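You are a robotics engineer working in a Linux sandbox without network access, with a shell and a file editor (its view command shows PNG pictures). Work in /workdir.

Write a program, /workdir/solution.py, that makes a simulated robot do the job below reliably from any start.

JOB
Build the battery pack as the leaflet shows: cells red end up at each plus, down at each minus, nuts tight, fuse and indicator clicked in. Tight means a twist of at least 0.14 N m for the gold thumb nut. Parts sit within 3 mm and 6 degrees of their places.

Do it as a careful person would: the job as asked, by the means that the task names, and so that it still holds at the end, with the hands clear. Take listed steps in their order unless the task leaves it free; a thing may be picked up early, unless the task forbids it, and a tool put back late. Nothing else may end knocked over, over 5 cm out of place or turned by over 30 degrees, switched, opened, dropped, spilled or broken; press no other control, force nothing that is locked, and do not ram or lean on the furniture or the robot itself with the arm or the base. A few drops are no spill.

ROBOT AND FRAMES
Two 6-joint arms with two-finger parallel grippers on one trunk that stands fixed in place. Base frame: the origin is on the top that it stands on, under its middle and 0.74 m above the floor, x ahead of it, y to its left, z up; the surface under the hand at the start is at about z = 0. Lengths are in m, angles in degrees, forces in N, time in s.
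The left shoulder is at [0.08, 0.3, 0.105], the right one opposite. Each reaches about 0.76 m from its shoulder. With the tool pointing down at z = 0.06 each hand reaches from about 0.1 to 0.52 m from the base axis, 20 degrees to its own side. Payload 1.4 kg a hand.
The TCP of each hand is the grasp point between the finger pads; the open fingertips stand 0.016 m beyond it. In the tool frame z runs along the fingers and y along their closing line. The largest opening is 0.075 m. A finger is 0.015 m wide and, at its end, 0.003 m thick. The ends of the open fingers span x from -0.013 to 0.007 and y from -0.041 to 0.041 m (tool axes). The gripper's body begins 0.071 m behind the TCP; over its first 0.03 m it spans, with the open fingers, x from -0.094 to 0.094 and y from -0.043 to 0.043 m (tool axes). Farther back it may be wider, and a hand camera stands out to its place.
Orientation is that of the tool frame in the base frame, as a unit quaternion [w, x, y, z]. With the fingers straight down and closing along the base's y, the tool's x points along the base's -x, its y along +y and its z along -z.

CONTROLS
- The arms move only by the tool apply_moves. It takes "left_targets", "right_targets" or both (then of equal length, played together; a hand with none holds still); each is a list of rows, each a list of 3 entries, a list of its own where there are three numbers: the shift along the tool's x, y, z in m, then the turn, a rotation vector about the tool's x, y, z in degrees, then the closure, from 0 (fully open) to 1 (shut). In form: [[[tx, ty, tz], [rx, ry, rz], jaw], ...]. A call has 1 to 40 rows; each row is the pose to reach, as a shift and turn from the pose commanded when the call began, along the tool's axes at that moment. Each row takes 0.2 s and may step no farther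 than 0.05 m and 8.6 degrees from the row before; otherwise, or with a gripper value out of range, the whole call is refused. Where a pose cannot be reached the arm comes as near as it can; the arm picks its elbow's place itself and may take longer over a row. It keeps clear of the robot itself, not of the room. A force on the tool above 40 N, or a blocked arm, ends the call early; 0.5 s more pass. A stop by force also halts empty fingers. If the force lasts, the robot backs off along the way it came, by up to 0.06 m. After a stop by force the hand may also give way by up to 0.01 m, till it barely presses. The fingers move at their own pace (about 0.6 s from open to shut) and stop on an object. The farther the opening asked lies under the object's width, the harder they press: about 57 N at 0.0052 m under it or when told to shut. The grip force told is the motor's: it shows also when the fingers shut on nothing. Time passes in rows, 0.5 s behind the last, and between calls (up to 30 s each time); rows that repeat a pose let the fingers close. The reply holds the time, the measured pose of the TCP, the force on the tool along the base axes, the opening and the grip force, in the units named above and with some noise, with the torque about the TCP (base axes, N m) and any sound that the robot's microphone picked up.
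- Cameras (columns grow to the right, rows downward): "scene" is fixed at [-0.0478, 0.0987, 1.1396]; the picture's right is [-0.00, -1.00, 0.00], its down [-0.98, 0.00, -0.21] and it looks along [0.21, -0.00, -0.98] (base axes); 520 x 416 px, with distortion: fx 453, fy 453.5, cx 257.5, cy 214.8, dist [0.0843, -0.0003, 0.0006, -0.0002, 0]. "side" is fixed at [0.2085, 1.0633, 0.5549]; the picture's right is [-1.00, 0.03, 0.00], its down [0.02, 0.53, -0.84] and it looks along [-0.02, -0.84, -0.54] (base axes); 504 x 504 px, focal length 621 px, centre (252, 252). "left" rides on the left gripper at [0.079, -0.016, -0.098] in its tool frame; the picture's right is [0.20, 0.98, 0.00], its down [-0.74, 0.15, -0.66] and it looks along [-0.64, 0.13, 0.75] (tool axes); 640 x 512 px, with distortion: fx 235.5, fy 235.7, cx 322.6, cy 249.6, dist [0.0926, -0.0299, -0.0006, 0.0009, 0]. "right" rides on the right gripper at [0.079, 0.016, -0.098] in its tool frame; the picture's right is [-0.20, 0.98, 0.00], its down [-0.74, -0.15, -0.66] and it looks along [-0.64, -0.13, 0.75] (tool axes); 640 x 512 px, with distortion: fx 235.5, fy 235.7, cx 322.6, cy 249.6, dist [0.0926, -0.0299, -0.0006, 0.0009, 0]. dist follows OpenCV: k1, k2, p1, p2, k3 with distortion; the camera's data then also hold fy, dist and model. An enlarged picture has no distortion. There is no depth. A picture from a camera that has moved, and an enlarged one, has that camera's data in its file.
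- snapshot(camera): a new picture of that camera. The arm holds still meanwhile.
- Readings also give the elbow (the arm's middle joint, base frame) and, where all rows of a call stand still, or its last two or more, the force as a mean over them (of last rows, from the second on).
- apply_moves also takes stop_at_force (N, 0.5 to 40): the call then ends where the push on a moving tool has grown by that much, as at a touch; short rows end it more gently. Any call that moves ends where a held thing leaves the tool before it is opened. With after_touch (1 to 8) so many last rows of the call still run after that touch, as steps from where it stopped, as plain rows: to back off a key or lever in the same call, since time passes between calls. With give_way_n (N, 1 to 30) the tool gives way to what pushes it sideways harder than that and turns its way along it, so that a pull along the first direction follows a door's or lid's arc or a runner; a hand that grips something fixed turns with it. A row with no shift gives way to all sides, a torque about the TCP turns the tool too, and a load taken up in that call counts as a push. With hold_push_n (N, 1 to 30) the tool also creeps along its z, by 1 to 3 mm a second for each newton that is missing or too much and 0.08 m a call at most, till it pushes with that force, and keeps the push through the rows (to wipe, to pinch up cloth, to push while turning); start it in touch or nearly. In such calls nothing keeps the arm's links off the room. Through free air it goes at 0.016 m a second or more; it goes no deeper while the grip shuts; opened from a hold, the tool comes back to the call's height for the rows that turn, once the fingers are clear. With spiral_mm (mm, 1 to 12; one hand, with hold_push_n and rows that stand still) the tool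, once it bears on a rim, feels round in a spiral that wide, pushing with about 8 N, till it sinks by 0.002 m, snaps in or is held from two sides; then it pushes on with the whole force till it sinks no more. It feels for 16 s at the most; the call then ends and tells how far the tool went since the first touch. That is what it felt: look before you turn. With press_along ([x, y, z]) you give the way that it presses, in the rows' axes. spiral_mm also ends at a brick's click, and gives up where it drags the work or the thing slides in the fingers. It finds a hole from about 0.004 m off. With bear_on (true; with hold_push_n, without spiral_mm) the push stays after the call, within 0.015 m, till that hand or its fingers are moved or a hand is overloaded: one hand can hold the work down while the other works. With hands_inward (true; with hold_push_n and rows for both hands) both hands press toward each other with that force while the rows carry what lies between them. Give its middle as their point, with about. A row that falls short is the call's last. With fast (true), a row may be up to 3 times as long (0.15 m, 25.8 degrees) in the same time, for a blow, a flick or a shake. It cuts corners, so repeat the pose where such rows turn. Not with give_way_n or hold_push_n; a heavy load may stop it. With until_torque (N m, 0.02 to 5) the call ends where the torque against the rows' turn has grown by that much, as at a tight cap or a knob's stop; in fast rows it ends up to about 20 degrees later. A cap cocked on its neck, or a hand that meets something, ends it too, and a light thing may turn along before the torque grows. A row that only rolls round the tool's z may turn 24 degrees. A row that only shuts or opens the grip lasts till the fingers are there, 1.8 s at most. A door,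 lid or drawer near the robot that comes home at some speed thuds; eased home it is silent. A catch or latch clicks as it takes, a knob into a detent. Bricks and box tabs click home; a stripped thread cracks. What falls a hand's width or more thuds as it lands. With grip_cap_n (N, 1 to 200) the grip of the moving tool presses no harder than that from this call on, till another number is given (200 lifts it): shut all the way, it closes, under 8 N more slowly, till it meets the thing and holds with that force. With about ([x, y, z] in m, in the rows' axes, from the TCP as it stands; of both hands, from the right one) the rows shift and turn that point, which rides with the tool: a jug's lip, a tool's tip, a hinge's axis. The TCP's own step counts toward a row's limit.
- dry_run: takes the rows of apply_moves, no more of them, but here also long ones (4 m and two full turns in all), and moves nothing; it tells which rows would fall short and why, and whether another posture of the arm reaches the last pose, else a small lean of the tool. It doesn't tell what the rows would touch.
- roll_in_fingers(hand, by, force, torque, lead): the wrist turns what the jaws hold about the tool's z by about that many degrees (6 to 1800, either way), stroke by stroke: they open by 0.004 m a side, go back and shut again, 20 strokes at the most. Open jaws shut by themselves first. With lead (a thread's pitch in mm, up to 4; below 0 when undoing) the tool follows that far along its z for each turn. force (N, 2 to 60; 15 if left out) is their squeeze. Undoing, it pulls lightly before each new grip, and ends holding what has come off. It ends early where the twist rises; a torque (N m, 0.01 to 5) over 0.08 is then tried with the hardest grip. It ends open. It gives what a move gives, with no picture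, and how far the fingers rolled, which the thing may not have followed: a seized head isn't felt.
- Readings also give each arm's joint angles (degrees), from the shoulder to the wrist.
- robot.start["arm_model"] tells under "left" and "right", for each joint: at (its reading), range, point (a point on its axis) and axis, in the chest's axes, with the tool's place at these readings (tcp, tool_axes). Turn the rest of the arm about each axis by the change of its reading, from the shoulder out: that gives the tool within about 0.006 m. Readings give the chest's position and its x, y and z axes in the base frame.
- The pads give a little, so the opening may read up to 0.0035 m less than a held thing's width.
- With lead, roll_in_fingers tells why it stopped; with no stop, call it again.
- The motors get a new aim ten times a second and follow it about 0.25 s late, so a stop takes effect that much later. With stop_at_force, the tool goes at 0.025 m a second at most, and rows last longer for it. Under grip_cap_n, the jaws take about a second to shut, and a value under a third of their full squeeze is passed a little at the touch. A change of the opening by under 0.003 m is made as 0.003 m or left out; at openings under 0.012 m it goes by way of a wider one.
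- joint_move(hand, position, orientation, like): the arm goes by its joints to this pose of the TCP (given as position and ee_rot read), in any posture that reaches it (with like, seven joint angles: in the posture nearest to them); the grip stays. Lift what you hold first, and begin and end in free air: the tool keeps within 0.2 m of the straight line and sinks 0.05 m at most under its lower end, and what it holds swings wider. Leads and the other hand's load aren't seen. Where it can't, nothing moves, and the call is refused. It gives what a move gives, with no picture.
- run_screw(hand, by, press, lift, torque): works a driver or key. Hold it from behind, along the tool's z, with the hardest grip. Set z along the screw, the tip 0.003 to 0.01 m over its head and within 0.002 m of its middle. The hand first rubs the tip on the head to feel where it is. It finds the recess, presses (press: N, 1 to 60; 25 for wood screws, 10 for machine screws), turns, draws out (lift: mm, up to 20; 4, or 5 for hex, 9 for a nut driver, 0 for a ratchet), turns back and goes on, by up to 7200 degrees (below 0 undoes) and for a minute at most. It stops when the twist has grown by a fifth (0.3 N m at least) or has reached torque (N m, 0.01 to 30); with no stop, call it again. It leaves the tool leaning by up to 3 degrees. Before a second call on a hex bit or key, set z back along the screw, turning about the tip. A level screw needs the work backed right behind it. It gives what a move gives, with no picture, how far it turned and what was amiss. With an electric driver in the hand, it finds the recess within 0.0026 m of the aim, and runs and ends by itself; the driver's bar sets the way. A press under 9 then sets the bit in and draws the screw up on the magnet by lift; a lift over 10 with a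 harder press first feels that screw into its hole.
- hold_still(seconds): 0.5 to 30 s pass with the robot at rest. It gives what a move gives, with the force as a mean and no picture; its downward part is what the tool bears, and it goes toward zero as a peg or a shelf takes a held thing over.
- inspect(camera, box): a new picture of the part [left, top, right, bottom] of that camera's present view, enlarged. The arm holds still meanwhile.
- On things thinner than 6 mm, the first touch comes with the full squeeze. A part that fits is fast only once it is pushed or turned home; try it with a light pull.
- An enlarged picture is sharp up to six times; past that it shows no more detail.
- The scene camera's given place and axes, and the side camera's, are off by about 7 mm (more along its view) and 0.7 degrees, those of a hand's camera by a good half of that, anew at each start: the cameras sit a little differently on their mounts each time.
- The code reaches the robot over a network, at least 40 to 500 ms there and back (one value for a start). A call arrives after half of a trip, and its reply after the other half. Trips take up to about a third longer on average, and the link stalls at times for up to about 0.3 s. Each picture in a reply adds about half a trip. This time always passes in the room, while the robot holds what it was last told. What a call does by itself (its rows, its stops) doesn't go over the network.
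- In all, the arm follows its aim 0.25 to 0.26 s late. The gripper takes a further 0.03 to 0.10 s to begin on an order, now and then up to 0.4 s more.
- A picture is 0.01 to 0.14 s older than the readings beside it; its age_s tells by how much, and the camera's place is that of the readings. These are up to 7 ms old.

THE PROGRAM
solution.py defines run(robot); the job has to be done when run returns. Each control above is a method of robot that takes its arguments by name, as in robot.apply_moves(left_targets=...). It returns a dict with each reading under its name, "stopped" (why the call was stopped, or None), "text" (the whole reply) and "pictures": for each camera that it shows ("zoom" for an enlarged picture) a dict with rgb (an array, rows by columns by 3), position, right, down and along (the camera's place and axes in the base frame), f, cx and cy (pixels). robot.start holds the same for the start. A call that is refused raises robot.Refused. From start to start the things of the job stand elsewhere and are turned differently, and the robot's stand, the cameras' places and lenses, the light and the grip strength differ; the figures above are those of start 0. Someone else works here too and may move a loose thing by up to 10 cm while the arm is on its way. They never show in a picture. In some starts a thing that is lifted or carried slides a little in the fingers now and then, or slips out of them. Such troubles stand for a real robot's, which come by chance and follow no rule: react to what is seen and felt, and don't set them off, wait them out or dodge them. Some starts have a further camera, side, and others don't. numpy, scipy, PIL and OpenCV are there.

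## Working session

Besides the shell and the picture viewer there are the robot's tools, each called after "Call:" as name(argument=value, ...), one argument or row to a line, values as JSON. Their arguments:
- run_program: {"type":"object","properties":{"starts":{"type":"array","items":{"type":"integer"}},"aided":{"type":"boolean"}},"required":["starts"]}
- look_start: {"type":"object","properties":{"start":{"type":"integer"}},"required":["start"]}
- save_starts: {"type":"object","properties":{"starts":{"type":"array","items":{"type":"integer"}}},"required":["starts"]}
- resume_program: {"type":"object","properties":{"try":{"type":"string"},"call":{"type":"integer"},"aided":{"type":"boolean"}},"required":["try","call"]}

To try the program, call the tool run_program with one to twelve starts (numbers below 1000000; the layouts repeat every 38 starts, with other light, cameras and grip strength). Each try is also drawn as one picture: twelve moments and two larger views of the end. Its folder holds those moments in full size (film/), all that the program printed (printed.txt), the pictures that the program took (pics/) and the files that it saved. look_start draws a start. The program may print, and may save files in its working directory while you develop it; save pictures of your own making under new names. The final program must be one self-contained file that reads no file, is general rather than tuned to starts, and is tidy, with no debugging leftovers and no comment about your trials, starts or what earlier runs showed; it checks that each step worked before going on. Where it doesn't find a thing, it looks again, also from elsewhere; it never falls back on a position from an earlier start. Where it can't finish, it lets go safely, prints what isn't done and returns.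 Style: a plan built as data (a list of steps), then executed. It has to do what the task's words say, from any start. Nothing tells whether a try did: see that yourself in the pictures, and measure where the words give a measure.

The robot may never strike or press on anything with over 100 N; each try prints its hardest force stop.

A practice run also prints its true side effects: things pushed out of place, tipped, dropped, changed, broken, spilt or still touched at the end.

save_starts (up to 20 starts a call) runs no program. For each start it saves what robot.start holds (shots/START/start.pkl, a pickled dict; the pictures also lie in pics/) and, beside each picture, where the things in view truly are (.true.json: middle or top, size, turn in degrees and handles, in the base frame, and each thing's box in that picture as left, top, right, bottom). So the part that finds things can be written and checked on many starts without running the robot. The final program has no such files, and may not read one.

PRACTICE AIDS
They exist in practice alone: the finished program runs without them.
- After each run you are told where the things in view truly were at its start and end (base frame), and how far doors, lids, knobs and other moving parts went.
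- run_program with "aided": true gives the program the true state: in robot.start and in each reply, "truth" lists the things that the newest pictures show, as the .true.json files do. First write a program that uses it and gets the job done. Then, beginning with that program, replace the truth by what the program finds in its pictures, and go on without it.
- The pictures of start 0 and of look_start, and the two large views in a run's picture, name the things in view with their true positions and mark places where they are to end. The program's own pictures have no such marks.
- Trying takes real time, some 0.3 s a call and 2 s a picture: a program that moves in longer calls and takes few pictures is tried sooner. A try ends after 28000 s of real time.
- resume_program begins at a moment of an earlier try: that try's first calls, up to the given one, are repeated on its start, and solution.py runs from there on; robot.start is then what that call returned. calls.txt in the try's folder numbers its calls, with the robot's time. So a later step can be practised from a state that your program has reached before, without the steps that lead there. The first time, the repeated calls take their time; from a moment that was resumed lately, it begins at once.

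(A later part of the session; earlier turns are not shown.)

```bash
cd /workdir; cat src/i_find.py dev/tail.py dev/ed.py dev/ld.py
```

```text
from h_plan import *

# ------------------------------------------------------- finding the things

HUES = {"red": (-14, 11), "orange": (11, 33), "yellow": (33, 70), "blue": (198, 245)}
WORK_RADIUS = 0.53
REST_HEIGHT, REST_SPAN, IN_TRAY, IN_HOLDER = 0.016, 0.07, 0.004, 0.003
FIXTURES = (LEAFLET, TRAY, HOLDER, REST)

# What is looked for: the kind, how many, and the spots that give it away (colour, place on it in mm, area in mm2).
INVENTORY = [
    (LEAFLET, 1, [("orange", on_leaflet([66, 44, 0]), 40, 700), ("red", on_leaflet([40.5, 44.5, 0]), 60, 900)]),
    (BASE, 1, [("dark", (0, 0, 12), 5000, 22000), ("red", (-88, -22, 15), 60, 700)]),
    (BRIDGE, 1, [("red", (-64, 0, 8), 150, 1200)]),
    (SPACER, 1, [("yellow", (0, 0, 6), 1200, 9000)]),
    (TRAY, 1, [("bright", (0, 0, 16), 3000, 18000)] + [("red", (x, 27, 63), 60, 700) for x in (-52, 0, 52)]),
    (CELL, 6, [("red", (0, 0, 60), 50, 800)]),
    (INDICATOR, 1, [("blue", (0, 0, 13), 100, 1500)]),
    (FUSE, 1, [("orange", (0, 0, 15.5), 60, 800)]),
    (HOLDER, 1, [("dark", (0, 0, 8), 1200, 6000)]),
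    (NUT, 2, [("yellow", (0, 0, 9), 30, 700), ("bright", (0, 0, 13), 60, 600), ("dark", (0, 0, 13), 8, 150)]),
]


def tints(view):
    """The picture's hue, saturation and value, with the table's colour taken as white."""
    uv = np.mgrid[:view.size[0]:8, :view.size[1]:8].reshape(2, -1).T
    places = view.at_height(uv, 0.0)
    column, row = uv[(places[:, 0] > 0.08) & (places[:, 0] < 0.45) & (np.abs(places[:, 1]) < 1)].T
    table = np.median(view.smooth[row, column], 0) if len(row) else view.smooth.mean((0, 1))
    return np.moveaxis(cv2.cvtColor(view.smooth / np.maximum(table, 1), cv2.COLOR_RGB2HSV), 2, 0)


def spots_in(view):
    """For each colour, the middles of its patches and their areas (square radians)."""
    hue, saturation, value = tints(view)
    level = value / np.maximum(cv2.resize(ndimage.median_filter(value[::16, ::16], 21), value.shape[::-1]), 0.01)
    masks = {name: ((hue - low) % 360 < high - low) & (saturation > 0.3) & (value > 0.15) for name, (low, high) in HUES.items()}
    masks.update(dark=(level < 0.6) & (saturation < 0.5), bright=level > 1.12)
    spots = {}
    for name, mask in masks.items():
        mask = cv2.morphologyEx(mask.astype(np.uint8), cv2.MORPH_OPEN, np.ones((3, 3)))
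        _, _, stats, middles = cv2.connectedComponentsWithStats(mask)
        spots[name] = (middles[1:], stats[1:, cv2.CC_STAT_AREA] / view.f.prod())
    return spots


def on_ground(view, mask):
    """For each cell of the ground, whether it lies in a mask of the view or outside the picture."""
    uv = view.project(GROUND.reshape(-1, 3)).reshape(*GROUND.shape[:2], 2)
    size = max(round(view.f[0] / 180), 1)
    return (sample(cv2.blur(mask.astype(np.float32), (size, size)), uv) > 0.3) | ~view.within(uv, size + 3)


def unlike_table(view):
    """The pixels that show anything but bare table."""
    _, saturation, value = tints(view)
    log = np.log(value + 0.05)
    return (saturation > 0.22) | (np.abs(log) > 0.7) | (cv2.morphologyEx(log, cv2.MORPH_GRADIENT, np.ones((5, 5))) > 0.22)


def lying_spread(kind, T, shift, yaw, disturbed=False):
    """How a thing on the bench may be off a pose: by a shift (mm) and a yaw (degrees), and a little in its lie."""
    rise, lean = {LEAFLET: (4.0, 1.5), FUSE: (1.5, 4.0), INDICATOR: (2.0, 5.0), CELL: (1.0, 0.3)}.get(kind, (0.5, 0.3))
    if disturbed and kind.grips:
        rise, lean = max(rise, 3.0), max(lean, 3.0)
    upright = kind.round and abs(T[2, 2]) > 0.9
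    return spread_of((shift, shift, rise), (lean, lean, 0.01 if upright else yaw), T[:3, :3])


class Sighting:
    """A fit in a view, the share of the outline that was in sight, and how unusual that way of lying is."""

    def __init__(self, view, fit, share, oddity):
        self.view, self.fit = view, fit
        self.merit = fit.score * min(share / 0.7, 1) - oddity


class Finder:
    """Finds things in wide views by their colours and outlines."""

    def __init__(self, bench, eyes):
        self.bench, self.eyes = bench, eyes
        self.disturbed = False

    def arms_in(self, name):
        return [(shape, T, grow if name in CAMERA_MOUNTS else 0.012) for shape, T, grow in self.eyes.arm_hiders(self.bench.arms, name)]

    def prepared(self, view):
        view.arms, view.spots = self.arms_in(view.name), spots_in(view)
        return view

    def wanting(self, kind, count):
        return count - len(self.bench.all_of(kind))

    def missing(self):
        return [kind for kind, count, _ in INVENTORY if self.wanting(kind, count)]

    def hiders(self, view, thing=None):
        found = [(other.shape, other.pose, 0.001) for other in self.bench.things if other is not thing] + view.arms
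        return [(shape, inv(view.pose) @ T, grow) for shape, T, grow in found]

    def over(self, kind, point):
        """Whether a point is above a fixture."""
        return any((np.abs(carry(inv(fixture.pose), point))[:2] < fixture.shape.half[:2]).all() for fixture in self.bench.all_of(kind))

    def lies(self, kind):
        """The ways in which a kind of thing may lie, the usual ones first, and how odd each is."""
        usual = [pose()] if kind in FIXTURES + (BASE,) else kind.rests[:1] + [pose(IN_HOLDER * Z)] * (kind is FUSE)
        return [(lie, 0.0) for lie in usual] + [(lie, 0.04) for lie in kind.rests[1:] if self.disturbed]

    def perch(self, kind, T):
        """The height of what a thing at the pose T stands on."""
        if kind in (SPACER, BRIDGE):
            return REST_HEIGHT if self.over(REST, T[:3, 3]) or not self.bench.all_of(REST) else 0.0
        return IN_TRAY if kind is CELL and T[2, 2] > 0.9 and self.over(TRAY, T[:3, 3]) else 0.0

    def guesses(self, view, kind, point, uv):
        """Poses that put a point of a thing at a pixel, with their spreads and oddities."""
        step = min(math.degrees(0.016 / kind.shape.radius), 30)
        A = adjoint(pose(point * (X if kind is LEAFLET else 1)))
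        for lie, oddity in self.lies(kind):
            upright = kind.round and abs(lie[2, 2]) > 0.9
            whole = 180 if len(kind.twins) == 2 and abs(lie[2, 2]) > 0.9 and not point[:2].any() else 360
            for yaw in (-98, -90, -82) if kind is LEAFLET else (0,) if upright else np.arange(0, whole, step):
                T = spin(Z, yaw) @ lie
                for _ in range(2):
                    T = raised(T, lie[2, 3] + self.perch(kind, T) - T[2, 3])
                    T = shifted(T, view.at_height(uv, carry(T, point)[2])[0] - carry(T, point))
                spread = lying_spread(kind, T, 2 + 30 * min(kind.shape.radius, 0.1), max(step / 3, 3), self.disturbed)
                yield T, A @ spread @ A.T, oddity

    def looks_of(self, kind):
        """A kind's shape; for the base, with what has been fitted to it."""
        riders = [(inv(base.pose) @ thing.pose, thing.shape) for base, things in self.bench.lost.items()
                  if base.kind is kind for thing in things]
        return Shape(kind.shape.solids + [Solid(carry(T, solid.corners) / MM, solid.cue) for T, shape in riders
                                          for solid in shape.solids], kind.shape.marks)

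    def sightings(self, view, kind, clue, count):
        """Fits of a kind of thing at those spots of a view that suit it best."""
        colour, point, least, most = clue
        point, (middles, areas) = np.array(point) * MM, view.spots[colour]
        places = view.at_height(middles, point[2])
        far = np.linalg.norm(places - view.pose[:3, 3], axis=1)
        sizes = areas * far ** 2 / MM ** 2
        taken = view.covered([(thing.shape, thing.pose, 0.001) for thing in self.bench.things if thing.kind not in FIXTURES[1:]])
        squarely = (places - view.pose[:3, 3]) @ view.pose[:3, 2] / far
        likely = (sizes > least) & (sizes * squarely ** 3 < most) & ~taken[middles[:, 1].astype(int), middles[:, 0].astype(int)]
        likely &= (places[:, 0] > -0.02) & (places[:, 0] < 0.7)
        for base in self.bench.all_of(BASE):
            likely &= np.linalg.norm(places - base.pose[:3, 3], axis=1) < WORK_RADIUS
        shape, options = self.looks_of(kind), []
        for k in np.flatnonzero(likely):
            part = view.around(middles[k], (2 * kind.shape.radius + 0.02) * view.f[0] / far[k] + 10)
            trials = {}
            for T, spread, oddity in self.guesses(view, kind, point, middles[k]):
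                fitter = Fitter(part, shape, inv(view.pose) @ T, spread)
                trials.setdefault(round(T[2, 2], 1), []).append((fitter.scatter(fitter.guess, 1.0, 120)[1].max(), oddity, fitter))
            options += [trial for group in trials.values() for trial in sorted(group, key=lambda trial: -trial[0])[:3]]
        hiders, found = self.hiders(view), []
        for _, oddity, fitter in sorted(options, key=lambda option: -option[0])[:(3 * count + 4) * (1 + self.disturbed)]:
            fit = fit_shape(fitter.view, shape, fitter.guess, 2 * fitter.spread, hiders)
            found.append(Sighting(view, fit, fit.count / max(len(outlines(fitter.view, shape, fit.T)[0]), 1), oddity))
        return found

    def clashes(self, kind, T):
        """Whether a thing at that pose would be inside another."""
        inside = carry(T, kind.shape.middle + 0.3 * (kind.shape.corners - kind.shape.middle))
        return any(other.shape.distance(carry(inv(other.pose), inside), FAR).min() < -0.002 for other in self.bench.things)

    def take_in(self, kind, sighting):
        camera, T = self.eyes.cameras[sighting.view.name], sighting.view.pose @ sighting.fit.T
        thing = self.bench.add(kind, T, lying_spread(kind, T, 40, 20, self.disturbed))
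        self.bench.belief.learn(lambda: camera.frame().inverse() @ thing.frame(), tempered(sighting.fit, kind.shape))
        thing.examined = not self.disturbed and kind not in (FUSE, INDICATOR)
        return thing

    def search(self, views):
        """Look in the views for all that is still wanting; gives what was found."""
        new = []
        for kind, count, clues in INVENTORY:
            for clue in clues:
                if not self.wanting(kind, count):
                    break
                for view in views:
                    view.pose = self.eyes.cameras[view.name].pose
                found = [sighting for view in views for sighting in self.sightings(view, kind, clue, self.wanting(kind, count))]
                found.sort(key=lambda sighting: -sighting.merit)
                self.note(kind, clue, found)
                for sighting in found:
                    if (self.wanting(kind, count) and sighting.merit > (GOOD_FIT if kind in (SPACER, TRAY, LEAFLET) else SURE_FIT)
                            and not self.clashes(kind, sighting.view.pose @ sighting.fit.T)):
                        new.append(self.take_in(kind, sighting))
            if kind is BASE and self.wanting(kind, count):
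                break
        self.place_rest()
        return new

    def place_rest(self):
        """The rest is known from the two frames that lie on it."""
        frames = self.bench.all_of(SPACER) + self.bench.all_of(BRIDGE)
        if len(frames) == 2 and not self.bench.all_of(REST):
            spacer, bridge = frames
            side = np.sign((inv(bridge.pose) @ spacer.pose)[1, 3])
            rest = self.bench.add(REST, pose((0, side * REST_SPAN / 2, -REST_HEIGHT)), spread_of((1.5, 1.5, 0.3), 0.3))
            rest.parent = bridge
            rest.attach(None)

    def map_clutter(self, views):
        """Mark as out of bounds whatever else stands on the bench, and what could not be seen."""
        bench, shape = self.bench, GROUND.shape[:2]
        away = np.ones(shape, bool)
        cells = (corners_of([thing for thing in bench.things if thing.kind is not LEAFLET]) - GROUND[0, 0])[:, :2] / GRID
        away[tuple(np.clip(np.rint(cells), 0, np.array(shape) - 1).astype(int).T)] = False
        apart = ndimage.distance_transform_edt(away) * GRID
        odd, shaded, known = np.ones(shape, bool), np.ones(shape, bool), np.zeros(shape, bool)
        for view in views:
            view.pose = self.eyes.cameras[view.name].pose
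            arms = view.covered(view.arms + [(POLE, pose(), 0.02)])
            outside = on_ground(view, np.zeros_like(arms))
            odd &= on_ground(view, unlike_table(view) | arms)
            shaded &= on_ground(view, arms) & ~outside
            known |= on_ground(view, view.covered([(thing.shape, thing.pose, 0.012) for thing in bench.things])) & ~outside
        bench.bare = (~odd | known) & (apart < 0.2)
        odd &= ~known & (apart > 0.08) & (GROUND[..., 0] > 0.1)
        for arm in bench.arms:
            odd &= np.linalg.norm(GROUND - arm.chain.foot, axis=2) > 0.15
        labels = ndimage.label(odd & ~shaded | ndimage.binary_closing(odd & ~shaded, iterations=2))[0]
        areas = np.bincount(labels.ravel())[labels] * GRID ** 2
        heights = np.where((labels > 0) & (areas > 2.5e-4), np.minimum(0.6 * np.sqrt(areas) + 0.01, 0.1), 0.04 * (odd & shaded))
        bench.clutter = Terrain(np.maximum(heights, backdrop(0.52) * (apart > 0.1)))

    def note(self, *_):
        pass
# ---- development logging (not part of the final program)
import pickle,time,sys,traceback,builtins
np.set_printoptions(precision=2,suppress=True,linewidth=200)
_log=open('log.txt','w'); _R=[None]; _T0=time.time()
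def log(*a): builtins.print('c%d t%.0f'%((_R[0].n,_R[0].t) if _R[0] else (0,0)),*a,file=_log,flush=True)
def print(*a):
    log('>>>',*a)
    if not str(a[0]).startswith('done'): builtins.print(*a)
KINDS=[BASE,CELL,SPACER,BRIDGE,NUT,FUSE,INDICATOR,LEAFLET,TRAY,HOLDER,REST]
class Count:
    def __init__(s,robot,n=0): s._r=robot; s.n=n; s.start=robot.start; s.Refused=robot.Refused; s.t=0
    def __getattr__(s,k):
        f=getattr(s._r,k)
        def g(**a):
            r=f(**a); s.n+=1; s.t=r.get('t',s.t)
            odd={k:v for k,v in r.items() if not k.startswith(('left_','right_','chest','t','pictures','left joints','right joints','stopped','zoom')) and 'times; it' not in k and 'so far' not in k}
            if odd or r.get('stopped'): log('   !!',k,odd,r.get('stopped'))
            return r
        return g
def save(obj,robot,path):
    class P(pickle.Pickler):
        def persistent_id(_,o):
            if o is robot: return 'robot'
            for i,k in enumerate(KINDS):
                if o is k: return ('k',i)
                if o is k.shape: return ('s',i)
            if isinstance(o,type) and globals().get(o.__name__) is o: return ('c',o.__name__)
    P(open(path,'wb')).dump((obj,robot.n))
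def load(path,robot):
    class P(pickle.Unpickler):
        def persistent_load(_,p): return robot if p=='robot' else globals()[p[1]] if p[0]=='c' else KINDS[p[1]] if p[0]=='k' else KINDS[p[1]].shape
    obj,robot.n=P(open(path,'rb')).load(); return obj
def _draw(view,shape,T,others,im,col=(0,255,0)):
    if im is None: im=np.ascontiguousarray(view.rgb[:,:,::-1])
    p=outlines(view,shape,T,others,spacing=6)[0]
    if len(p):
      for u,v in view.pixels(carry(T,p)): cv2.circle(im,(int(round(u*8)),int(round(v*8))),6,col,-1,cv2.LINE_AA,3)
    return im
_look=Hands.look
def look(s,arm,things,points=None,*more):
    e=s.eyes; side=arm.side; m=e.measure; out=[]; st={}
    def measure(v,th,d):
        before=inv(e.cameras[side].pose)@th.pose; f=m(v,th,d); now=inv(e.cameras[side].pose)@th.pose; st['v']=v; st[th]=f
        c=th.shape.middle; dd=(carry(now,c)-carry(before,c))*1000
        if th in things[:2] or th is things[-1] or f.count>=25 and (th.kind is BRIDGE or f.score<.6): out.append('%s %.2f/%d d%.1f a%.1f'%(th.kind.name[:3],f.score,f.count,np.linalg.norm(dd),gap(now,before)[1]))
        return f
    e.measure=measure
    try: r=_look(s,arm,things,points,*more)
    finally: del e.measure
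    im=None; n=s.bench.robot.n
    for th in things: im=_draw(st['v'],th.shape,inv(e.cameras[side].pose)@th.pose,e.hiders_for(side,th),im)
    cv2.imwrite('v%04d.jpg'%n,im); log('    look',side[0],'; '.join(out))
    return r
Hands.look=look
_efit=Eyes.fit
def efit(s,view,thing,extra):
    frame,fit=_efit(s,view,thing,extra)
    if fit.count>=25 and fit.score<0.7:
        v=copy.copy(view); v.smooth=None; v.rgb=cv2.imencode('.png',view.rgb)[1]; v.arms=v.spots=None
        hid=[([x.corners for x in sh.solids],T,g) for sh,T,g in s.hiders_for(view.name,thing)]
        pickle.dump((v.__dict__,thing.kind.name,frame.T,s.belief.spread(frame)+extra,hid,fit.score),open('m%04d_%s.pkl'%(s.robot.n,thing.kind.name[:3]),'wb'))
    return frame,fit
Eyes.fit=efit
def _name(h):
    T=h.grip.T; return '%s%+d@%d'%(h.arm.side[0].upper(),round(math.degrees(math.atan2(-T[0,2]-T[1,2],-T[2,2]))),(T@[0,0,.012,1])[0 if h.grip.width==.03 else 2]*1000)
_chain=Planner.chain
def chain(s,*a):
    t=time.time(); c=_chain(s,*a); log('  plan',s.kind.name,s.thing.pose[:3,3]*1000,_name(c[0])+''.join(('~' if g.in_air else '_')+_name(t) for g,t in zip(c[1:-1:2],c[2::2])),'%.1f %.0fs'%(s.total,time.time()-t)); return c
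Planner.chain=chain
Seating.note=lambda s,tag,h,x: log('   ',tag,'%.1f %.2f'%(h*1000,x*1000),'F',s.arm.force)
Screwing.note=lambda s,a,tw: log('    stroke %d h %.2f'%(a,s.height()*1000),np.array(tw),s.arm.side[0],'tilt %.0f'%angle(s.grasp[:3,2],-Z))
def _fnote(s,kind,clue,found):
    if found: log('  find',kind.name,clue[0],found[0].view.name,' '.join('%.2f@%.2f,%.2f'%(x.merit,*(x.view.pose@x.fit.T)[:2,3]) for x in found[:4]))
Finder.note=_fnote
_search=Finder.search
def search(s,views):
    new=_search(s,views); v=views[-1]; v.pose=s.eyes.cameras[v.name].pose; im=np.ascontiguousarray(v.rgb[:,:,::-1])
    for th in s.bench.things: im=_draw(v,th.shape,inv(v.pose)@th.pose,s.hiders(v,th),im)
    cv2.imwrite('f%04d.jpg'%s.bench.robot.n,im); log('  found',[t.kind.name for t in new],'missing',[k.name for k in s.missing()]); return new
Finder.search=search
_cf=Eyes.check_fingers
def cf(s,arm):
    r=_cf(s,arm); log('    fingers',arm.side,r,offset(CAMERA_MOUNTS[arm.side],arm.camera.T)*([1000]*3+[57.3]*3)); return r
Eyes.check_fingers=cf
_grasp=Hands.grasp
def grasp(s,hold,thing,*a):
    _grasp(s,hold,thing,*a); log('    gripped w %.1f F %.0f'%(hold.arm.width*1000,hold.arm.reply[hold.arm.side+'_grip_force']))
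Hands.grasp=grasp
_carry=Job.carry_out
def carry_out(s,step):
    k=[x.text for x in make_plan()].index(step.text); log('STEP',k,step.text,'real %.0f'%(time.time()-_T0))
    if s.mapped: save(s,s.robot,'s%d_%d.pkl'%(k,s.robot.n))
    _carry(s,step)
Job.carry_out=carry_out
_run=run
def run(robot):
    robot=_R[0]=Count(robot)
    try: _run(robot)
    except Exception: log(traceback.format_exc()); raise
    log('END real %.0f'%(time.time()-_T0)); builtins.print('END calls',robot.n,'t',robot.t,'real %.0f'%(time.time()-_T0))
def resume(path,first,last=99):
    def go(robot):
        robot=_R[0]=Count(robot); job=load(path,robot); job.bench.clutter=job.bench.clutter
        try:
            for step in make_plan()[first:last]: job.carry_out(step); log('>>> done',step.text)
            job.clear_hands()
        except Exception: log(traceback.format_exc()); raise
    return go
def sub(p,*pairs):
    p='/workdir/'+p; s=open(p).read()
    for a,b in zip(pairs[::2],pairs[1::2]):
        assert s.count(a)==1,(p,a,s.count(a)); s=s.replace(a,b)
    open(p,'w').write(s)
import sys,os,types,pickle
os.chdir('/tmp')
src=open('/workdir/solution.py').read()
M=types.ModuleType('M'); sys.modules['M']=M; exec(compile(src,'solution.py','exec'),M.__dict__)
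globals().update({k:v for k,v in M.__dict__.items() if not k.startswith('__') and k!='print'})
os.chdir('/workdir')
class R:
    n=0;t=0
def job(path): return M.load(path,R())
```

```bash
cd /workdir; cat src/b_sight.py; cat dev/build.py
```

```text
import copy
import math

import cv2
import numpy as np
from scipy.linalg import block_diag
from scipy.spatial import ConvexHull

from a_geom import *

# ------------------------------------------------------------------- sight

# What rises from outside an outline to inside it: weights for log red, green and blue, and its full value.
CUES = {"red": (1.3, -1.3, 0, 1.3), "teal": (-1.4, 1.4, 0, 1.1), "yellow": (0.6, 0.6, -1.2, 1.5),
        "gold": (0.2, 2.2, -2.4, 1.6), "orange": (1.1, 0, -1.1, 0.9), "blue": (-1.1, 0, 1.1, 0.9),
        "green": (-3.0, 3.0, 0, 9), "hole": (-0.6, -0.6, 1.2, 1.5), "dark": (-0.9, -0.9, -0.9, 99),
        "bright": (0.9, 0.9, 0.9, 99), "any": (0, 0, 0, 0), "none": (0, 0, 0, 0)}
GLARE = math.log(218 + 12)
EDGE_TRUST = 0.3
EDGE_SWELL = 0.6


class View:
    """A picture with its camera."""

    def __init__(self, picture):
        self.rgb = picture["rgb"]
        axes = np.array([picture["right"], picture["down"], picture["along"]], float).T
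        u, _, vt = np.linalg.svd(axes)
        self.told = pose(picture["position"], u @ vt)
        self.pose = self.told
        self.f = np.array([picture["f"], picture.get("fy", picture["f"])], float)
        self.c = np.array([picture["cx"], picture["cy"]], float)
        self.dist = np.array(picture.get("dist", np.zeros(5)), float)
        self.size = np.array(self.rgb.shape[1::-1])
        self.smooth = cv2.GaussianBlur(self.rgb.astype(np.float32), (0, 0), 0.8)

    def pixels(self, points):
        """Pixels of points given in the camera's frame."""
        x = points[:, :2] / np.maximum(points[:, 2:], 1e-3)
        if self.dist.any():
            r2 = np.minimum((x * x).sum(1, keepdims=True), 3.0)
            x = x * (1 + self.dist[0] * r2 + self.dist[1] * r2 * r2)
        return x * self.f + self.c

    def project(self, points):
        return self.pixels(carry(inv(self.pose), np.atleast_2d(points)))

    def rays(self, uv):
        """Directions in the base frame through pixels."""
        seen = (np.atleast_2d(np.asarray(uv, float)) - self.c) / self.f
        x = seen
        for _ in range(8 if self.dist.any() else 0):
            r2 = np.minimum((x * x).sum(1, keepdims=True), 3.0)
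            x = seen / (1 + self.dist[0] * r2 + self.dist[1] * r2 * r2)
        return np.c_[x, np.ones(len(x))] @ self.pose[:3, :3].T

    def at_height(self, uv, z):
        d = self.rays(uv)
        return self.pose[:3, 3] + d * ((z - self.pose[2, 3]) / np.minimum(d[:, 2:], -1e-3))

    def within(self, uv, margin=0):
        return ((uv >= margin) & (uv <= self.size - 1 - margin)).all(-1)

    def around(self, uv, reach):
        """The part of the view within so many pixels of a pixel."""
        (left, top), (right, bottom) = np.clip([uv - reach, uv + reach], 0, self.size).astype(int)
        part = copy.copy(self)
        part.smooth, part.c = self.smooth[top:bottom, left:right], self.c - [left, top]
        part.size = np.array([right - left, bottom - top])
        return part

    def covered(self, shapes):
        """The pixels that shapes cover; each comes with its pose and a margin."""
        mask = np.zeros(self.size[::-1], np.uint8)
        for shape, T, grow in shapes:
            for solid in shape.solids:
                local = carry(inv(self.pose) @ T, solid.corners)
                if local[:, 2].min() > 0.02:
                    hull = cv2.convexHull(np.clip(self.pixels(local), -9999, 9999).astype(np.int32))
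                    cv2.fillConvexPoly(mask, hull, 1)
                    cv2.polylines(mask, [hull], True, 1, int(2 * grow * self.f[0] / local[:, 2].mean()) + 1)
        return mask > 0


class Solid:
    """A convex piece of a thing, given by its corners in mm."""

    def __init__(self, corners, cue):
        self.corners = np.asarray(corners, float) * MM
        self.cue = cue
        self.hull = ConvexHull(self.corners)
        self.planes = np.unique(self.hull.equations.round(7), axis=0)
        self.middle = (self.corners.min(0) + self.corners.max(0)) / 2
        self.half = self.corners.max(0) - self.middle
        self.radius = np.linalg.norm(self.corners - self.middle, axis=1).max()

    def distance(self, points, far):
        """How far points are outside it, at the least; exact enough up to far."""
        d = np.linalg.norm(np.maximum(np.abs(points - self.middle) - self.half, 0), axis=1)
        near = d < far
        if near.any():
            faces = (points[near] @ self.planes[:, :3].T + self.planes[:, 3]).max(1)
            d[near] = np.where(d[near] > 0, np.maximum(d[near], faces), faces)
        return d

    def skin(self, spacing):
        """Points all over its surface, its corners first."""
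        points = [self.corners]
        for a, b, c in self.corners[self.hull.simplices]:
            n = math.ceil(2 * max(np.linalg.norm(b - a), np.linalg.norm(c - a)) / spacing)
            i, j = np.triu_indices(n + 1)
            points.append(a + np.outer(i / n, b - a) + np.outer(1 - j / n, c - a))
        points = np.vstack(points)
        cells = np.rint((points - self.middle) / (self.half / np.ceil(self.half / spacing)))
        return points[np.unique(cells, axis=0, return_index=True)[1]]

    def crossing(self, eye, points, grow=0.0):
        """Which rays from the eye through the points meet it, and where first (1: at the point)."""
        d = points - eye
        to = self.middle - eye
        near = to @ to - (d @ to) ** 2 / (d * d).sum(1) < (self.radius + abs(grow)) ** 2
        hit, first = np.zeros(len(d), bool), np.full(len(d), np.inf)
        if near.any():
            slope = d[near] @ self.planes[:, :3].T
            t = (grow - self.planes[:, 3] - self.planes[:, :3] @ eye) / np.where(slope == 0, 1e-12, slope)
            enter = np.where(slope < 0, t, -np.inf).max(1)
            leave = np.where(slope >= 0, t, np.inf).min(1)
            hit[near] = (enter < leave) & (leave > 0)
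            first[near] = enter
        return hit, first


class Mark:
    """A flat outline on a thing (mm, anticlockwise from outside), maybe seen through a window."""

    def __init__(self, outline, cue, window=None):
        self.outline = np.asarray(outline, float) * MM
        self.cue = cue
        self.window = None if window is None else np.asarray(window, float) * MM
        spokes = self.outline - self.outline.mean(0)
        self.normal = unit(np.cross(spokes, np.roll(spokes, -1, 0)).sum(0))


class Shape:
    def __init__(self, solids, marks=()):
        self.solids, self.marks = list(solids), list(marks)
        self.corners = np.vstack([s.corners for s in self.solids])
        self.middle = (self.corners.min(0) + self.corners.max(0)) / 2
        self.half = self.corners.max(0) - self.middle
        self.radius = float(np.linalg.norm(self.half))

    def distance(self, points, far):
        d = np.full(len(points), far)
        near = (np.abs(points - self.middle) < self.half + far).all(1)
        if near.any():
            d[near] = np.min([solid.distance(points[near], far) for solid in self.solids], 0)
        return d


def ring(x, y, z, r, n=24, phase=0.0):
    a = np.radians(phase) + np.arange(n) * 2 * math.pi / n
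    return np.c_[x + r * np.cos(a), y + r * np.sin(a), np.full(n, float(z))]


def oblong(x, y, z, length, width, round_by=0.0):
    signs = ((1, 1), (-1, 1), (-1, -1), (1, -1))
    steps = (0, 30, 60, 90) if round_by else (0,)
    return np.array([[x + i * (length / 2 - round_by) + round_by * math.cos(math.radians(90 * k + a)),
                      y + j * (width / 2 - round_by) + round_by * math.sin(math.radians(90 * k + a)), z]
                     for k, (i, j) in enumerate(signs) for a in steps])


def block(x, y, z0, z1, length, width, cue, round_by=0.0, bevel=0.0):
    layers = [(z0 + bevel, 0), (z1 - bevel, 0)] + ([(z0, bevel), (z1, bevel)] if bevel else [])
    return Solid(np.vstack([oblong(x, y, z, length - 2 * b, width - 2 * b, max(round_by - b, 0))
                            for z, b in layers]), cue)


def turned(x, y, profile, cue, n=24, phase=0.0):
    return Solid(np.vstack([ring(x, y, z, r, n, phase) for z, r in profile]), cue)


def along_outline(loop, uv, spacing):
    """Points at even spacing in the picture round a closed loop, and the loop's direction there."""
    step = np.roll(loop, -1, 0) - loop
    length = np.linalg.norm(np.roll(uv, -1, 0) - uv, axis=1)
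    ends = np.cumsum(length)
    count = int(min(max(ends[-1] / spacing, 8), 400))
    s = (np.arange(count) + 0.5) * ends[-1] / count
    k = np.minimum(np.searchsorted(ends, s), len(loop) - 1)
    part = 1 - (ends[k] - s) / np.maximum(length[k], 1e-9)
    return loop[k] + step[k] * part[:, None], step[k]


def seen_through(eye, points, loop):
    """Which rays from the eye through the points pass inside a convex loop."""
    sides = np.cross(loop - eye, np.roll(loop, -1, 0) - eye)
    side = (points - eye) @ sides.T
    return (side > 0).all(1) | (side < 0).all(1)


def outlines(view, shape, T, others=(), spacing=5.0):
    """The shape's visible outline points at the pose T (camera frame).

    Gives the points (shape's frame), the outward normals in the picture and the cues."""
    eye = inv(T)[:3, 3]
    found = []

    def add(loop, cue, own=None, through=None, depth=None):
        uv = view.pixels(carry(T, loop))
        p, d = along_outline(loop, uv, spacing)
        if through is not None:
            keep = seen_through(eye, p, through)
            p, d = p[keep], d[keep]
        area = np.sum(uv[:, 0] * np.roll(uv[:, 1], -1) - uv[:, 1] * np.roll(uv[:, 0], -1))
        near = np.ones(len(p)) if depth is None else (depth[0] - eye) @ depth[1] / ((p - eye) @ depth[1])
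        found.append((p, d * np.sign(area), [cue] * len(p), np.full(len(p), -1 if own is None else own), near))

    for k, solid in enumerate(shape.solids):
        local = carry(T, solid.corners)
        if solid.cue != "none" and local[:, 2].min() > 0.01:
            flat_uv = (local[:, :2] / local[:, 2:]).astype(np.float32)
            add(solid.corners[cv2.convexHull(flat_uv * 1000, returnPoints=False)[:, 0]], solid.cue, own=k)
    for mark in shape.marks:
        if unit(eye - mark.outline[0]) @ mark.normal > 0.15 and carry(T, mark.outline)[:, 2].min() > 0.01:
            if mark.window is None:
                add(mark.outline, mark.cue)
            else:
                add(mark.outline, mark.cue, through=mark.window, depth=(mark.window[0], mark.normal))
                add(mark.window, mark.cue, through=mark.outline)
    if not found:
        return np.zeros((0, 3)), np.zeros((0, 2)), np.array([], str)
    p, d, cue, own, near = (np.concatenate([f[i] for f in found]) for i in range(5))
    local = carry(T, p)
    keep = view.within(view.pixels(local), 3)
    reach = np.linalg.norm(p - eye, axis=1)
    for k, solid in enumerate(shape.solids):
        hit, first = solid.crossing(eye, p)
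        hidden = hit & (first < near - np.where(own < 0, 0.003, 0.0003) / reach)
        keep &= (own == k) | ~(hidden | (hit & (own >= 0) & (cue == solid.cue)))
    for other, where, grow in others:
        back = inv(where)
        there = carry(back, local)
        for solid in other.solids:
            hit, first = solid.crossing(back[:3, 3], there, grow)
            keep &= ~(hit & (first < near + grow / reach))
    p, d, cue, local = p[keep], d[keep], cue[keep], local[keep]
    ahead = local + d @ T[:3, :3].T * (1e-4 / np.linalg.norm(d, axis=1, keepdims=True))
    t = view.pixels(ahead) - view.pixels(local)
    t /= np.maximum(np.linalg.norm(t, axis=1, keepdims=True), 1e-9)
    return p, np.c_[t[:, 1], -t[:, 0]], cue


def cue_match(inner, outer, cue):
    """How well the log colours on both sides of outline points (first axis) suit their cues."""
    kinds = np.array([CUES[c] for c in cue], np.float32)
    full = kinds[:, 3:]
    shiny = (np.asarray(cue) == "gold")[:, None]
    inside, outside = (np.clip(np.einsum("nkc,nc->nk", log, kinds[:, :3])
                               + shiny * 10 * np.maximum(log[..., 0] - GLARE, 0), -full, full) for log in (inner, outer))
    match, plain = inside - outside, ~kinds.any(1)
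    match[plain] = np.linalg.norm((inner - outer)[plain], axis=2) * 1.5
    return match / 0.5


def sample(image, uv):
    uv = uv.astype(np.float32)
    return cv2.remap(image, uv[..., 0], uv[..., 1], cv2.INTER_LINEAR, borderMode=cv2.BORDER_REPLICATE)


def edges_along(view, uv, normal, cue, reach):
    """The strengths and exact places of the right kind of edges, pixel by pixel along each normal."""
    colour = sample(view.smooth, uv[:, None] + normal[:, None] * np.arange(-reach - 4, reach + 5)[None, :, None])
    slope = np.linalg.norm(colour[:, 4:-2] - colour[:, 2:-4], axis=2)
    log = np.log(colour + 12)
    left, mid, right = slope[:, :-2], slope[:, 1:-1], slope[:, 2:]
    peak = (mid >= left) & (mid > right)
    strength = np.clip(cue_match(log[:, 2:-6], log[:, 6:-2], cue), 0, 1) * mid / (mid + 8) * peak
    return strength, np.arange(-reach, reach + 1) + 0.5 * (right - left) / np.maximum(2 * mid - left - right, 1e-6) * peak


def picture_slopes(view, T, p):
    """The pixels of a shape's points, and how they move as the shape is nudged."""
    local = carry(T, p)
    uv = view.pixels(local)
    by_shift = np.stack([view.pixels(local + 1e-5 * e) - uv for e in T[:3, :3].T], 2) / 1e-5
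    return uv, np.concatenate([by_shift, np.cross(p[:, None], by_shift)], 2)


class Fit:
    """A shape's pose in a camera's frame, what the picture tells of it, and how well it matched."""

    def __init__(self, T, information=np.zeros((6, 6)), pull=np.zeros(6), score=0.0, count=0):
        self.T, self.information, self.pull, self.score, self.count = T, information, pull, score, count


class Fitter:
    """Lays a shape's outlines on a picture's edges, from a guess with the covariance spread."""

    def __init__(self, view, shape, guess, spread, others=()):
        self.view, self.shape, self.guess, self.spread, self.others = view, shape, guess, spread, others
        self.prior = np.linalg.inv(spread)
        self.rng = np.random.default_rng(0)

    def scatter(self, T, scale, count):
        """Random nudges of the pose T, how well each suits the picture, and how each moves the outline's pixels."""
        view = self.view
        p, normal, cue = outlines(view, self.shape, T, self.others, spacing=6)
        if len(p) < 8:
            return np.zeros((1, 6)), np.zeros(1), np.zeros((1, 1, 2))
        thin = slice(None, None, 1 + len(p) // 160)
        p, normal, cue = p[thin], normal[thin], cue[thin]
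        uv, slopes = picture_slopes(view, T, p)
        trials = self.rng.standard_normal((count, 6)) @ np.linalg.cholesky(self.spread).T * scale
        trials[0] = 0
        at = np.swapaxes(slopes @ trials.T, 1, 2)
        depth = float(np.clip(rms(at) / 3, 2.0, math.sqrt(max(np.linalg.eigvalsh(np.cov(uv.T))[0], 16)) / 2))
        shrink = depth / 2
        small = cv2.resize(view.smooth, None, fx=1 / shrink, fy=1 / shrink, interpolation=cv2.INTER_AREA)
        log = np.log(small + 12)
        inner, outer = (sample(log, (at + (uv + side * depth * normal)[:, None] + 0.5) / shrink - 0.5)
                        for side in (-1, 1))
        total = trials + offset(self.guess, T)
        return trials, np.tanh(cue_match(inner, outer, cue)).mean(0) - 0.003 * ((total @ self.prior) * total).sum(1), at

    def search(self, T, scale, count, keep=1):
        """The best of many random poses round T, and how many pixels they were spread over."""
        trials, merit, at = self.scatter(T, scale, count)
        best, loose = [], rms(at)
        for k in np.argsort(-merit)[:60]:
            if len(best) < keep and merit[k] > 0.7 * merit.max() and all(rms(at[:, k] - at[:, j]) > 0.6 * loose for j in best):
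                best.append(k)
        return [nudge(T, trials[k]) for k in best or [0]], loose

    def polish(self, T, widths):
        prior = block_diag(self.prior, EDGE_SWELL ** -2)
        swell = 0.0
        for width in widths:
            p, normal, cue = outlines(self.view, self.shape, T, self.others)
            if len(p) < 10:
                return Fit(self.guess)
            uv, slopes = picture_slopes(self.view, T, p)
            J = np.c_[np.einsum("ni,nij->nj", normal, slopes), np.ones(len(p))]
            strength, place = edges_along(self.view, uv, normal, cue, int(3 * width) + 1)
            step, rows, behind = np.r_[np.zeros(6), swell], np.arange(len(p)), np.r_[offset(self.guess, T), 0]
            for _ in range(4):
                like = strength * np.exp(-0.5 * ((place - (J @ step)[:, None]) / width) ** 2)
                best = like.argmax(1)
                weight = like[rows, best]
                information = (J.T * weight) @ J * EDGE_TRUST
                pull = (J.T * weight) @ place[rows, best] * EDGE_TRUST
                step = np.linalg.solve(information + prior, pull - prior @ behind)
            T, swell = nudge(T, step[:6]), step[6]
        share = information[:6, 6] / (information[6, 6] + prior[6, 6])
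        return Fit(T, information[:6, :6] - np.outer(share, information[:6, 6]), (pull - information @ step)[:6],
                   float(np.minimum(weight / 0.5, 1).mean()), len(p))

    def fit(self):
        starts, loose = self.search(self.guess, 1.3, 1500, keep=3)
        fits = []
        for T in starts if loose > 2.5 else [self.guess]:
            scale, left = 1.3, loose
            while left > 6:
                scale, left = scale * 0.45, left * 0.45
                T = self.search(T, scale, 500)[0][0]
            fits.append(self.polish(T, np.geomspace(np.clip(loose / 2, 3, 14), 1.2, 3 if loose < 6 else 7)))
            if fits[-1].score > 0.9:
                break
        return max(fits, key=lambda fit: fit.score)


def fit_shape(view, shape, guess, spread, others=()):
    return Fitter(view, shape, guess, spread, others).fit()
"""python3 dev/build.py [dev|clean] -> solution.py"""
import glob,re,sys
mode=sys.argv[1] if len(sys.argv)>1 else 'dev'
head='''"""Builds the six-cell battery pack as its leaflet shows.

The plan (make_plan) is a list of steps, which Job carries out. Things are found in wide views by colour and outline;
one Kalman filter then keeps their poses together with the faults of the arms and cameras, and is corrected by a close
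look at every stage. Holds, changes of hand and routes are planned clear of all that is known to be on the bench.
"""
import copy
import heapq
import itertools
import math
from functools import lru_cache

import cv2
import numpy as np
from scipy import ndimage
from scipy.linalg import block_diag
from scipy.spatial import ConvexHull
from scipy.spatial.transform import Rotation
'''
body=[]
for p in sorted(glob.glob('/workdir/src/[a-z]_*.py')):
    s=open(p).read(); s=s[s.index('# ---'):]; body.append(s.rstrip()+'\n')
s=head+'\n'+'\n\n'.join(body)
if mode=='clean':
    s=re.sub(r'\n    def note\(self, \*_\):\n        pass\n','',s)
    s=re.sub(r'\n *self\.note\(.*\)(?=\n)','',s)
    s=s.replace('\n\nSeating.note = Screwing.note\n','').replace('        self.tried = tried\n','').replace('        self.total = best[0]\n','')
    assert 'note' not in s
else:
    s+='\n\n'+open('/workdir/dev/tail.py').read()
    if len(sys.argv)>2: s+='\n'+open(sys.argv[2]).read()
open('/workdir/solution.py','w').write(s); compile(s,'solution.py','exec'); print(len(s.split('\n')),'lines')
```

```bash
cd /workdir; grep -n "!!\|>>>\|plan" runs/038_start10/log.txt | grep -v "done" | tail -32 | cut -c1-420; ls runs/038_start10/s*.pkl; cat src/a_geom.py | sed -n 95,195p
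```

```text
156:c237 t345   plan cell [ 314.97 -198.47    4.04] R+0@53~L+165@11 6.9 2s
161:c250 t365   plan cell [ 314.   -198.4    34.12] R+1@50~L+165@11 6.9 2s
167:c266 t390   plan cell [269.53  74.94 196.91] L+175@11 0.7 1s
183:c286 t420   plan spacer [373.07 289.52  15.88] L+0@0 0.3 2s
188:c297 t435   plan spacer [370.78 292.67  42.71] L+0@0 0.3 1s
206:c319 t463   plan bridge [443.01 298.95  15.92] L+0@0 0.3 2s
211:c328 t478   plan bridge [440.59 299.8   39.14] L+0@0 0.1 1s
228:c350 t505   plan nut [226.81 -93.3   -0.01] L+0@7 1.0 4s
233:c363 t524   plan nut [226.87 -94.05  34.92] L+2@8 0.1 4s
293:c488 t715   plan nut [ 103.02 -157.64   -0.01] L+0@7 1.5 5s
294:c489 t726    !! apply_moves {'left hand out of reach, approached as far as the arm can': "row 14 (row 14: the arm would meet the robot's body; short by 0.009 m and 1.0 degrees)"} None
295:c489 t726 >>> nut 2 on its stud: the left arm was stopped: row 14 (row 14: the arm would meet the robot's body; short by 0.009 m and 1.0 degrees)
296:c494 t732   plan nut [ 103.02 -157.64   -0.01] L+0@7 1.3 5s
297:c497 t740    !! apply_moves {'left hand out of reach, approached as far as the arm can': "row 2 (row 2: the arm would meet the robot's body; short by 0.003 m and 3.0 degrees)"} None
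298:c497 t740 >>> nut 2 on its stud: the left arm was stopped: row 2 (row 2: the arm would meet the robot's body; short by 0.003 m and 3.0 degrees)
299:c502 t747   plan nut [ 103.02 -157.64   -0.01] L+0@7 1.4 5s
300:c505 t755    !! apply_moves {'left hand out of reach, approached as far as the arm can': "row 2 (row 2: the arm would meet the robot's body; short by 0.006 m and 4.0 degrees)"} None
301:c505 t755 >>> nut 2 on its stud: the left arm was stopped: row 2 (row 2: the arm would meet the robot's body; short by 0.006 m and 4.0 degrees)
302:c510 t762   plan nut [ 103.02 -157.64   -0.01] L+0@7 1.3 5s
303:c513 t770    !! apply_moves {'left hand out of reach, approached as far as the arm can': "row 2 (row 2: the arm would meet the robot's body; short by 0.006 m and 3.0 degrees)"} None
304:c513 t770 >>> nut 2 on its stud: the left arm was stopped: row 2 (row 2: the arm would meet the robot's body; short by 0.006 m and 3.0 degrees)
305:c518 t776   plan nut [ 103.02 -157.64   -0.01] L+0@7 1.5 5s
306:c521 t785    !! apply_moves {'left hand out of reach, approached as far as the arm can': "row 4 (row 4: the arm would meet the robot's body; short by 0.003 m and 4.0 degrees)"} None
307:c521 t785 >>> nut 2 on its stud: the left arm was stopped: row 4 (row 4: the arm would meet the robot's body; short by 0.003 m and 4.0 degrees)
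308:c526 t792   plan nut [ 103.02 -157.64   -0.01] L+0@7 1.5 5s
309:c527 t798 >>> nut 2 on its stud: it found no way there; nothing moved
310:c532 t804   plan nut [ 103.02 -157.64   -0.01] L+0@7 1.7 5s
311:c533 t810 >>> nut 2 on its stud: it found no way there; nothing moved
312:c538 t816   plan nut [ 103.02 -157.64   -0.01] L+0@7 1.7 4s
313:c539 t822 >>> nut 2 on its stud: it found no way there; nothing moved
314:c539 t822 >>> gave up: it found no way there; nothing moved
316:c544 t828 >>> the hands could not be cleared: it found no way there; nothing moved
runs/038_start10/s1_72.pkl
runs/038_start10/s2_114.pkl
runs/038_start10/s3_144.pkl
runs/038_start10/s4_187.pkl
runs/038_start10/s5_237.pkl
runs/038_start10/s6_286.pkl
runs/038_start10/s7_319.pkl
runs/038_start10/s8_350.pkl
runs/038_start10/s9_488.pkl

def flat(x, y, z, yaw):
    return pose((x, y, z), rot(Z, yaw))


def adjoint(T):
    """Turns a nudge in the frame T into the same nudge in T's parent frame."""
    R, (x, y, z) = T[:3, :3], T[:3, 3]
    A = np.zeros((6, 6))
    A[:3, :3] = A[3:, 3:] = R
    A[:3, 3:] = np.array([[0, -z, y], [z, 0, -x], [-y, x, 0]]) @ R
    return A


def spread_of(shift, turn, R=np.eye(3)):
    """A covariance from likely shifts (mm) and turns (degrees), for a thing turned by R from their axes."""
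    A = adjoint(pose(R=R.T))
    return A @ np.diag(np.r_[np.broadcast_to(shift, 3) * MM, np.radians(np.broadcast_to(turn, 3))] ** 2) @ A.T


# -------------------------------------------------------------- kinematics

class Chain:
    """One arm's six joints (degrees), measured out from the robot's arm model."""

    def __init__(self, model, chest):
        keep = [0, 1, 3, 4, 5, 6]
        points = np.array(model["point"], float)[keep]
        axes = np.array([unit(model["axis"][j]) for j in keep])
        tcp = np.array(model["tcp"], float)
        self.limits = np.array(model["range"], float)[keep]
        square = [0, 0, 90, 90, 90, 0]
        for j, k in enumerate(keep):
            R = rot(axes[j], square[j] - model["at"][k])
            points[j + 1:] = points[j] + (points[j + 1:] - points[j]) @ R.T
            axes[j + 1:] = axes[j + 1:] @ R.T
            tcp = points[j] + R @ (tcp - points[j])
        points, tcp = points + chest, tcp + chest
        self.foot = np.r_[points[0, :2], 0]
        self.sense = np.sign([axes[0, 2], axes[4, 0], axes[5, 2]])
        self.shoulder = np.array([points[1, 0] - points[0, 0], points[1, 2]])
        fore = points[3] - points[2]
        self.lengths = np.array([points[2, 2] - points[1, 2], math.hypot(fore[0], fore[2]),
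                                 points[3, 2] - points[4, 2]])
        self.crook = math.degrees(math.atan2(fore[0], fore[2])) - 90
        self.limits[2, 0] = max(self.limits[2, 0], 13 - self.crook)
        self.wrist = np.array([tcp[0] - points[5, 0], 0, tcp[2] - points[4, 2]])

    def links(self, q):
        """The shoulder, elbow, wrist and wrist centre, and the tool's pose."""
        q = np.asarray(q, float)
        swing = rot(Z, self.sense[0] * q[..., 0])
        pitch = np.cumsum(q[..., 1:4], -1)
        a = np.radians(pitch + [0, self.crook, 0])
        steps = self.lengths[:, None] * np.stack([np.sin(a), np.cos(a)], -1)
        plane = self.shoulder + np.cumsum(np.concatenate([0 * steps[..., :1, :], steps], -2), -2)
        joints = plane[..., :1] * swing[..., None, :, 0] + plane[..., 1:] * Z + self.foot
        R = (swing @ rot(Y, pitch[..., 2] - 180) @ rot(X, self.sense[1] * (q[..., 4] - 90))
             @ rot(Z, self.sense[2] * q[..., 5]))
        return joints, pose(joints[..., 3, :] + R @ self.wrist, R @ DOWN)

    def tool(self, q):
        return self.links(q)[1]

    def solve(self, T):
        """The elbow-up joint angles for tool poses, whatever the limits (too far gives a straight elbow)."""
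        R = T[..., :3, :3] @ DOWN
        centre = T[..., :3, 3] - R @ self.wrist - self.foot
        swing = np.degrees(np.arctan2(centre[..., 1], centre[..., 0]))
        M = rot(Z, -swing) @ R
        pitch = (np.degrees(np.arctan2(M[..., 0, 2], M[..., 2, 2])) + 250) % 360 - 70
        side = -np.degrees(np.arcsin(np.clip(M[..., 1, 2], -1, 1)))
        roll = np.degrees(np.arctan2(M[..., 1, 0], M[..., 1, 1]))
        upper, fore, neck = self.lengths
        r = np.hypot(centre[..., 0], centre[..., 1]) - neck * np.sin(np.radians(pitch)) - self.shoulder[0]
        h = centre[..., 2] - neck * np.cos(np.radians(pitch)) - self.shoulder[1]
        cos = (r * r + h * h - upper ** 2 - fore ** 2) / (2 * upper * fore)
        bend = np.arccos(np.clip(cos, -1, 1))
        lift = np.degrees(np.arctan2(r, h) - np.arctan2(fore * np.sin(bend), upper + fore * np.cos(bend)))
        elbow = np.degrees(bend) - self.crook
        return np.stack([self.sense[0] * swing, lift, elbow, pitch - lift - elbow,
                         90 + self.sense[1] * side, self.sense[2] * roll], -1)

    def room(self, q):
        """Degrees to the nearest joint limit (below zero: beyond it); a straight wrist counts as one."""
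        room = np.minimum(q - self.limits[:, 0], self.limits[:, 1] - q)
        return (room - [0, 0, 0, 0, 12, 0]).min(-1)

    def loads(self, q):
        """Roughly the torques (N m) that the arm's weight puts on its joints."""
        joints, T = self.links(q)
        swing = rot(Z, self.sense[0] * q[..., 0])
        hand = T[..., :3, 3] + T[..., :3, :3] @ [-0.02, 0, -0.09]
        out = lambda p: ((p - self.foot) * swing[..., 0]).sum(-1)
        r = [out(joints[..., k, :]) for k in range(4)] + [out(hand)]
        moment = np.cross(hand - joints[..., 3, :], -9.0 * Z)
        side_axis = (swing @ rot(Y, q[..., 1:4].sum(-1) - 180))[..., 0] * self.sense[1]
        wrist = 4.0 * (r[3] - r[2]) + 9.0 * (r[4] - r[2])
        elbow = wrist + 22.0 * (r[2] - r[1])
        return np.stack([0 * wrist, elbow + 34.0 * (r[1] - r[0]), elbow, wrist, (moment * side_axis).sum(-1),
                         -(moment * T[..., :3, 2]).sum(-1) * self.sense[2]], -1)
```

```bash
cd /workdir; tail -42 runs/035_start6/solution.py | cut -c1-220; grep -n "!!" runs/038_start6/log.txt | cut -c1-400 | head
```

```text
def grasp(s,hold,thing,*a):
    _grasp(s,hold,thing,*a); log('    gripped w %.1f F %.0f'%(hold.arm.width*1000,hold.arm.reply[hold.arm.side+'_grip_force']))
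Hands.grasp=grasp
_carry=Job.carry_out
def carry_out(s,step):
    k=[x.text for x in make_plan()].index(step.text); log('STEP',k,step.text,'real %.0f'%(time.time()-_T0))
    if s.mapped: save(s,s.robot,'s%d_%d.pkl'%(k,s.robot.n))
    _carry(s,step)
Job.carry_out=carry_out
_run=run
def run(robot):
    robot=_R[0]=Count(robot)
    try: _run(robot)
    except Exception: log(traceback.format_exc()); raise
    log('END real %.0f'%(time.time()-_T0)); builtins.print('END calls',robot.n,'t',robot.t,'real %.0f'%(time.time()-_T0))
def resume(path,first,last=99):
    def go(robot):
        robot=_R[0]=Count(robot); job=load(path,robot); job.bench.clutter=job.bench.clutter
        try:
            for step in make_plan()[first:last]: job.carry_out(step); log('>>> done',step.text)
            job.clear_hands()
        except Exception: log(traceback.format_exc()); raise
    return go

def run(robot):
    b=Bench(robot); L,R=b.arms; rng=np.random.default_rng(1); rec=[]
    for a in b.arms: b.travel(a,PARKED); a.set_jaws(0.045)
    for a,o in ((L,R),(R,L)):
        b.travel(a,np.array([10.,-10,110,70,90,0]))
        for target,count in ((o,70),(a,150)):
            k=0
            while k<count:
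                az=np.radians(rng.uniform(-80,80)); u=np.array([np.cos(az),np.sin(az),0])
                Rt=rot(Z,rng.uniform(0,360))@rot(Y,rng.uniform(-60,40))@DOWN
                P=np.array([pose(target.chain.foot+u*r+[0,0,.002]-Rt[:,2]*.016,Rt) for r in np.arange(.2,.045,-.004)]); Q=a.chain.solve(P)
                ok=a.chain.room(Q)>2; n=len(ok) if ok.all() else ok.argmin()
                if n<25 or gap(a.aim,P[0])[1]>170 or (Rt[:,2]@u>0.2): continue
                r=robot.dry_run(**{a.side+'_targets':a.rows(P[:n])})
                if not rec: builtins.print({k:str(v)[:150] for k,v in r.items()})
                rec.append((a.side,target is a,Q[:n],r['text'],o.q)); k+=1
        b.travel(a,PARKED)
    pickle.dump(rec,open('rec.pkl','wb'))
281:c467 t697    !! apply_moves {'left hand out of reach, approached as far as the arm can': 'row 8 (row 8: the arm would meet the other arm; short by 0.008 m and 4.0 degrees)'} None
283:c472 t703    !! apply_moves {'left hand out of reach, approached as far as the arm can': 'row 2 (row 2: the arm would meet the other arm; short by 0.004 m and 0.0 degrees)'} None
286:c481 t724    !! apply_moves {'left hand out of reach, approached as far as the arm can': 'row 5 (row 5: the arm would meet the other arm; short by 0.006 m and 1.0 degrees)'} None
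384:c796 t1231    !! apply_moves {'heard': 'snap'} None
431:c883 t1380    !! apply_moves {'heard': 'snap'} None
```

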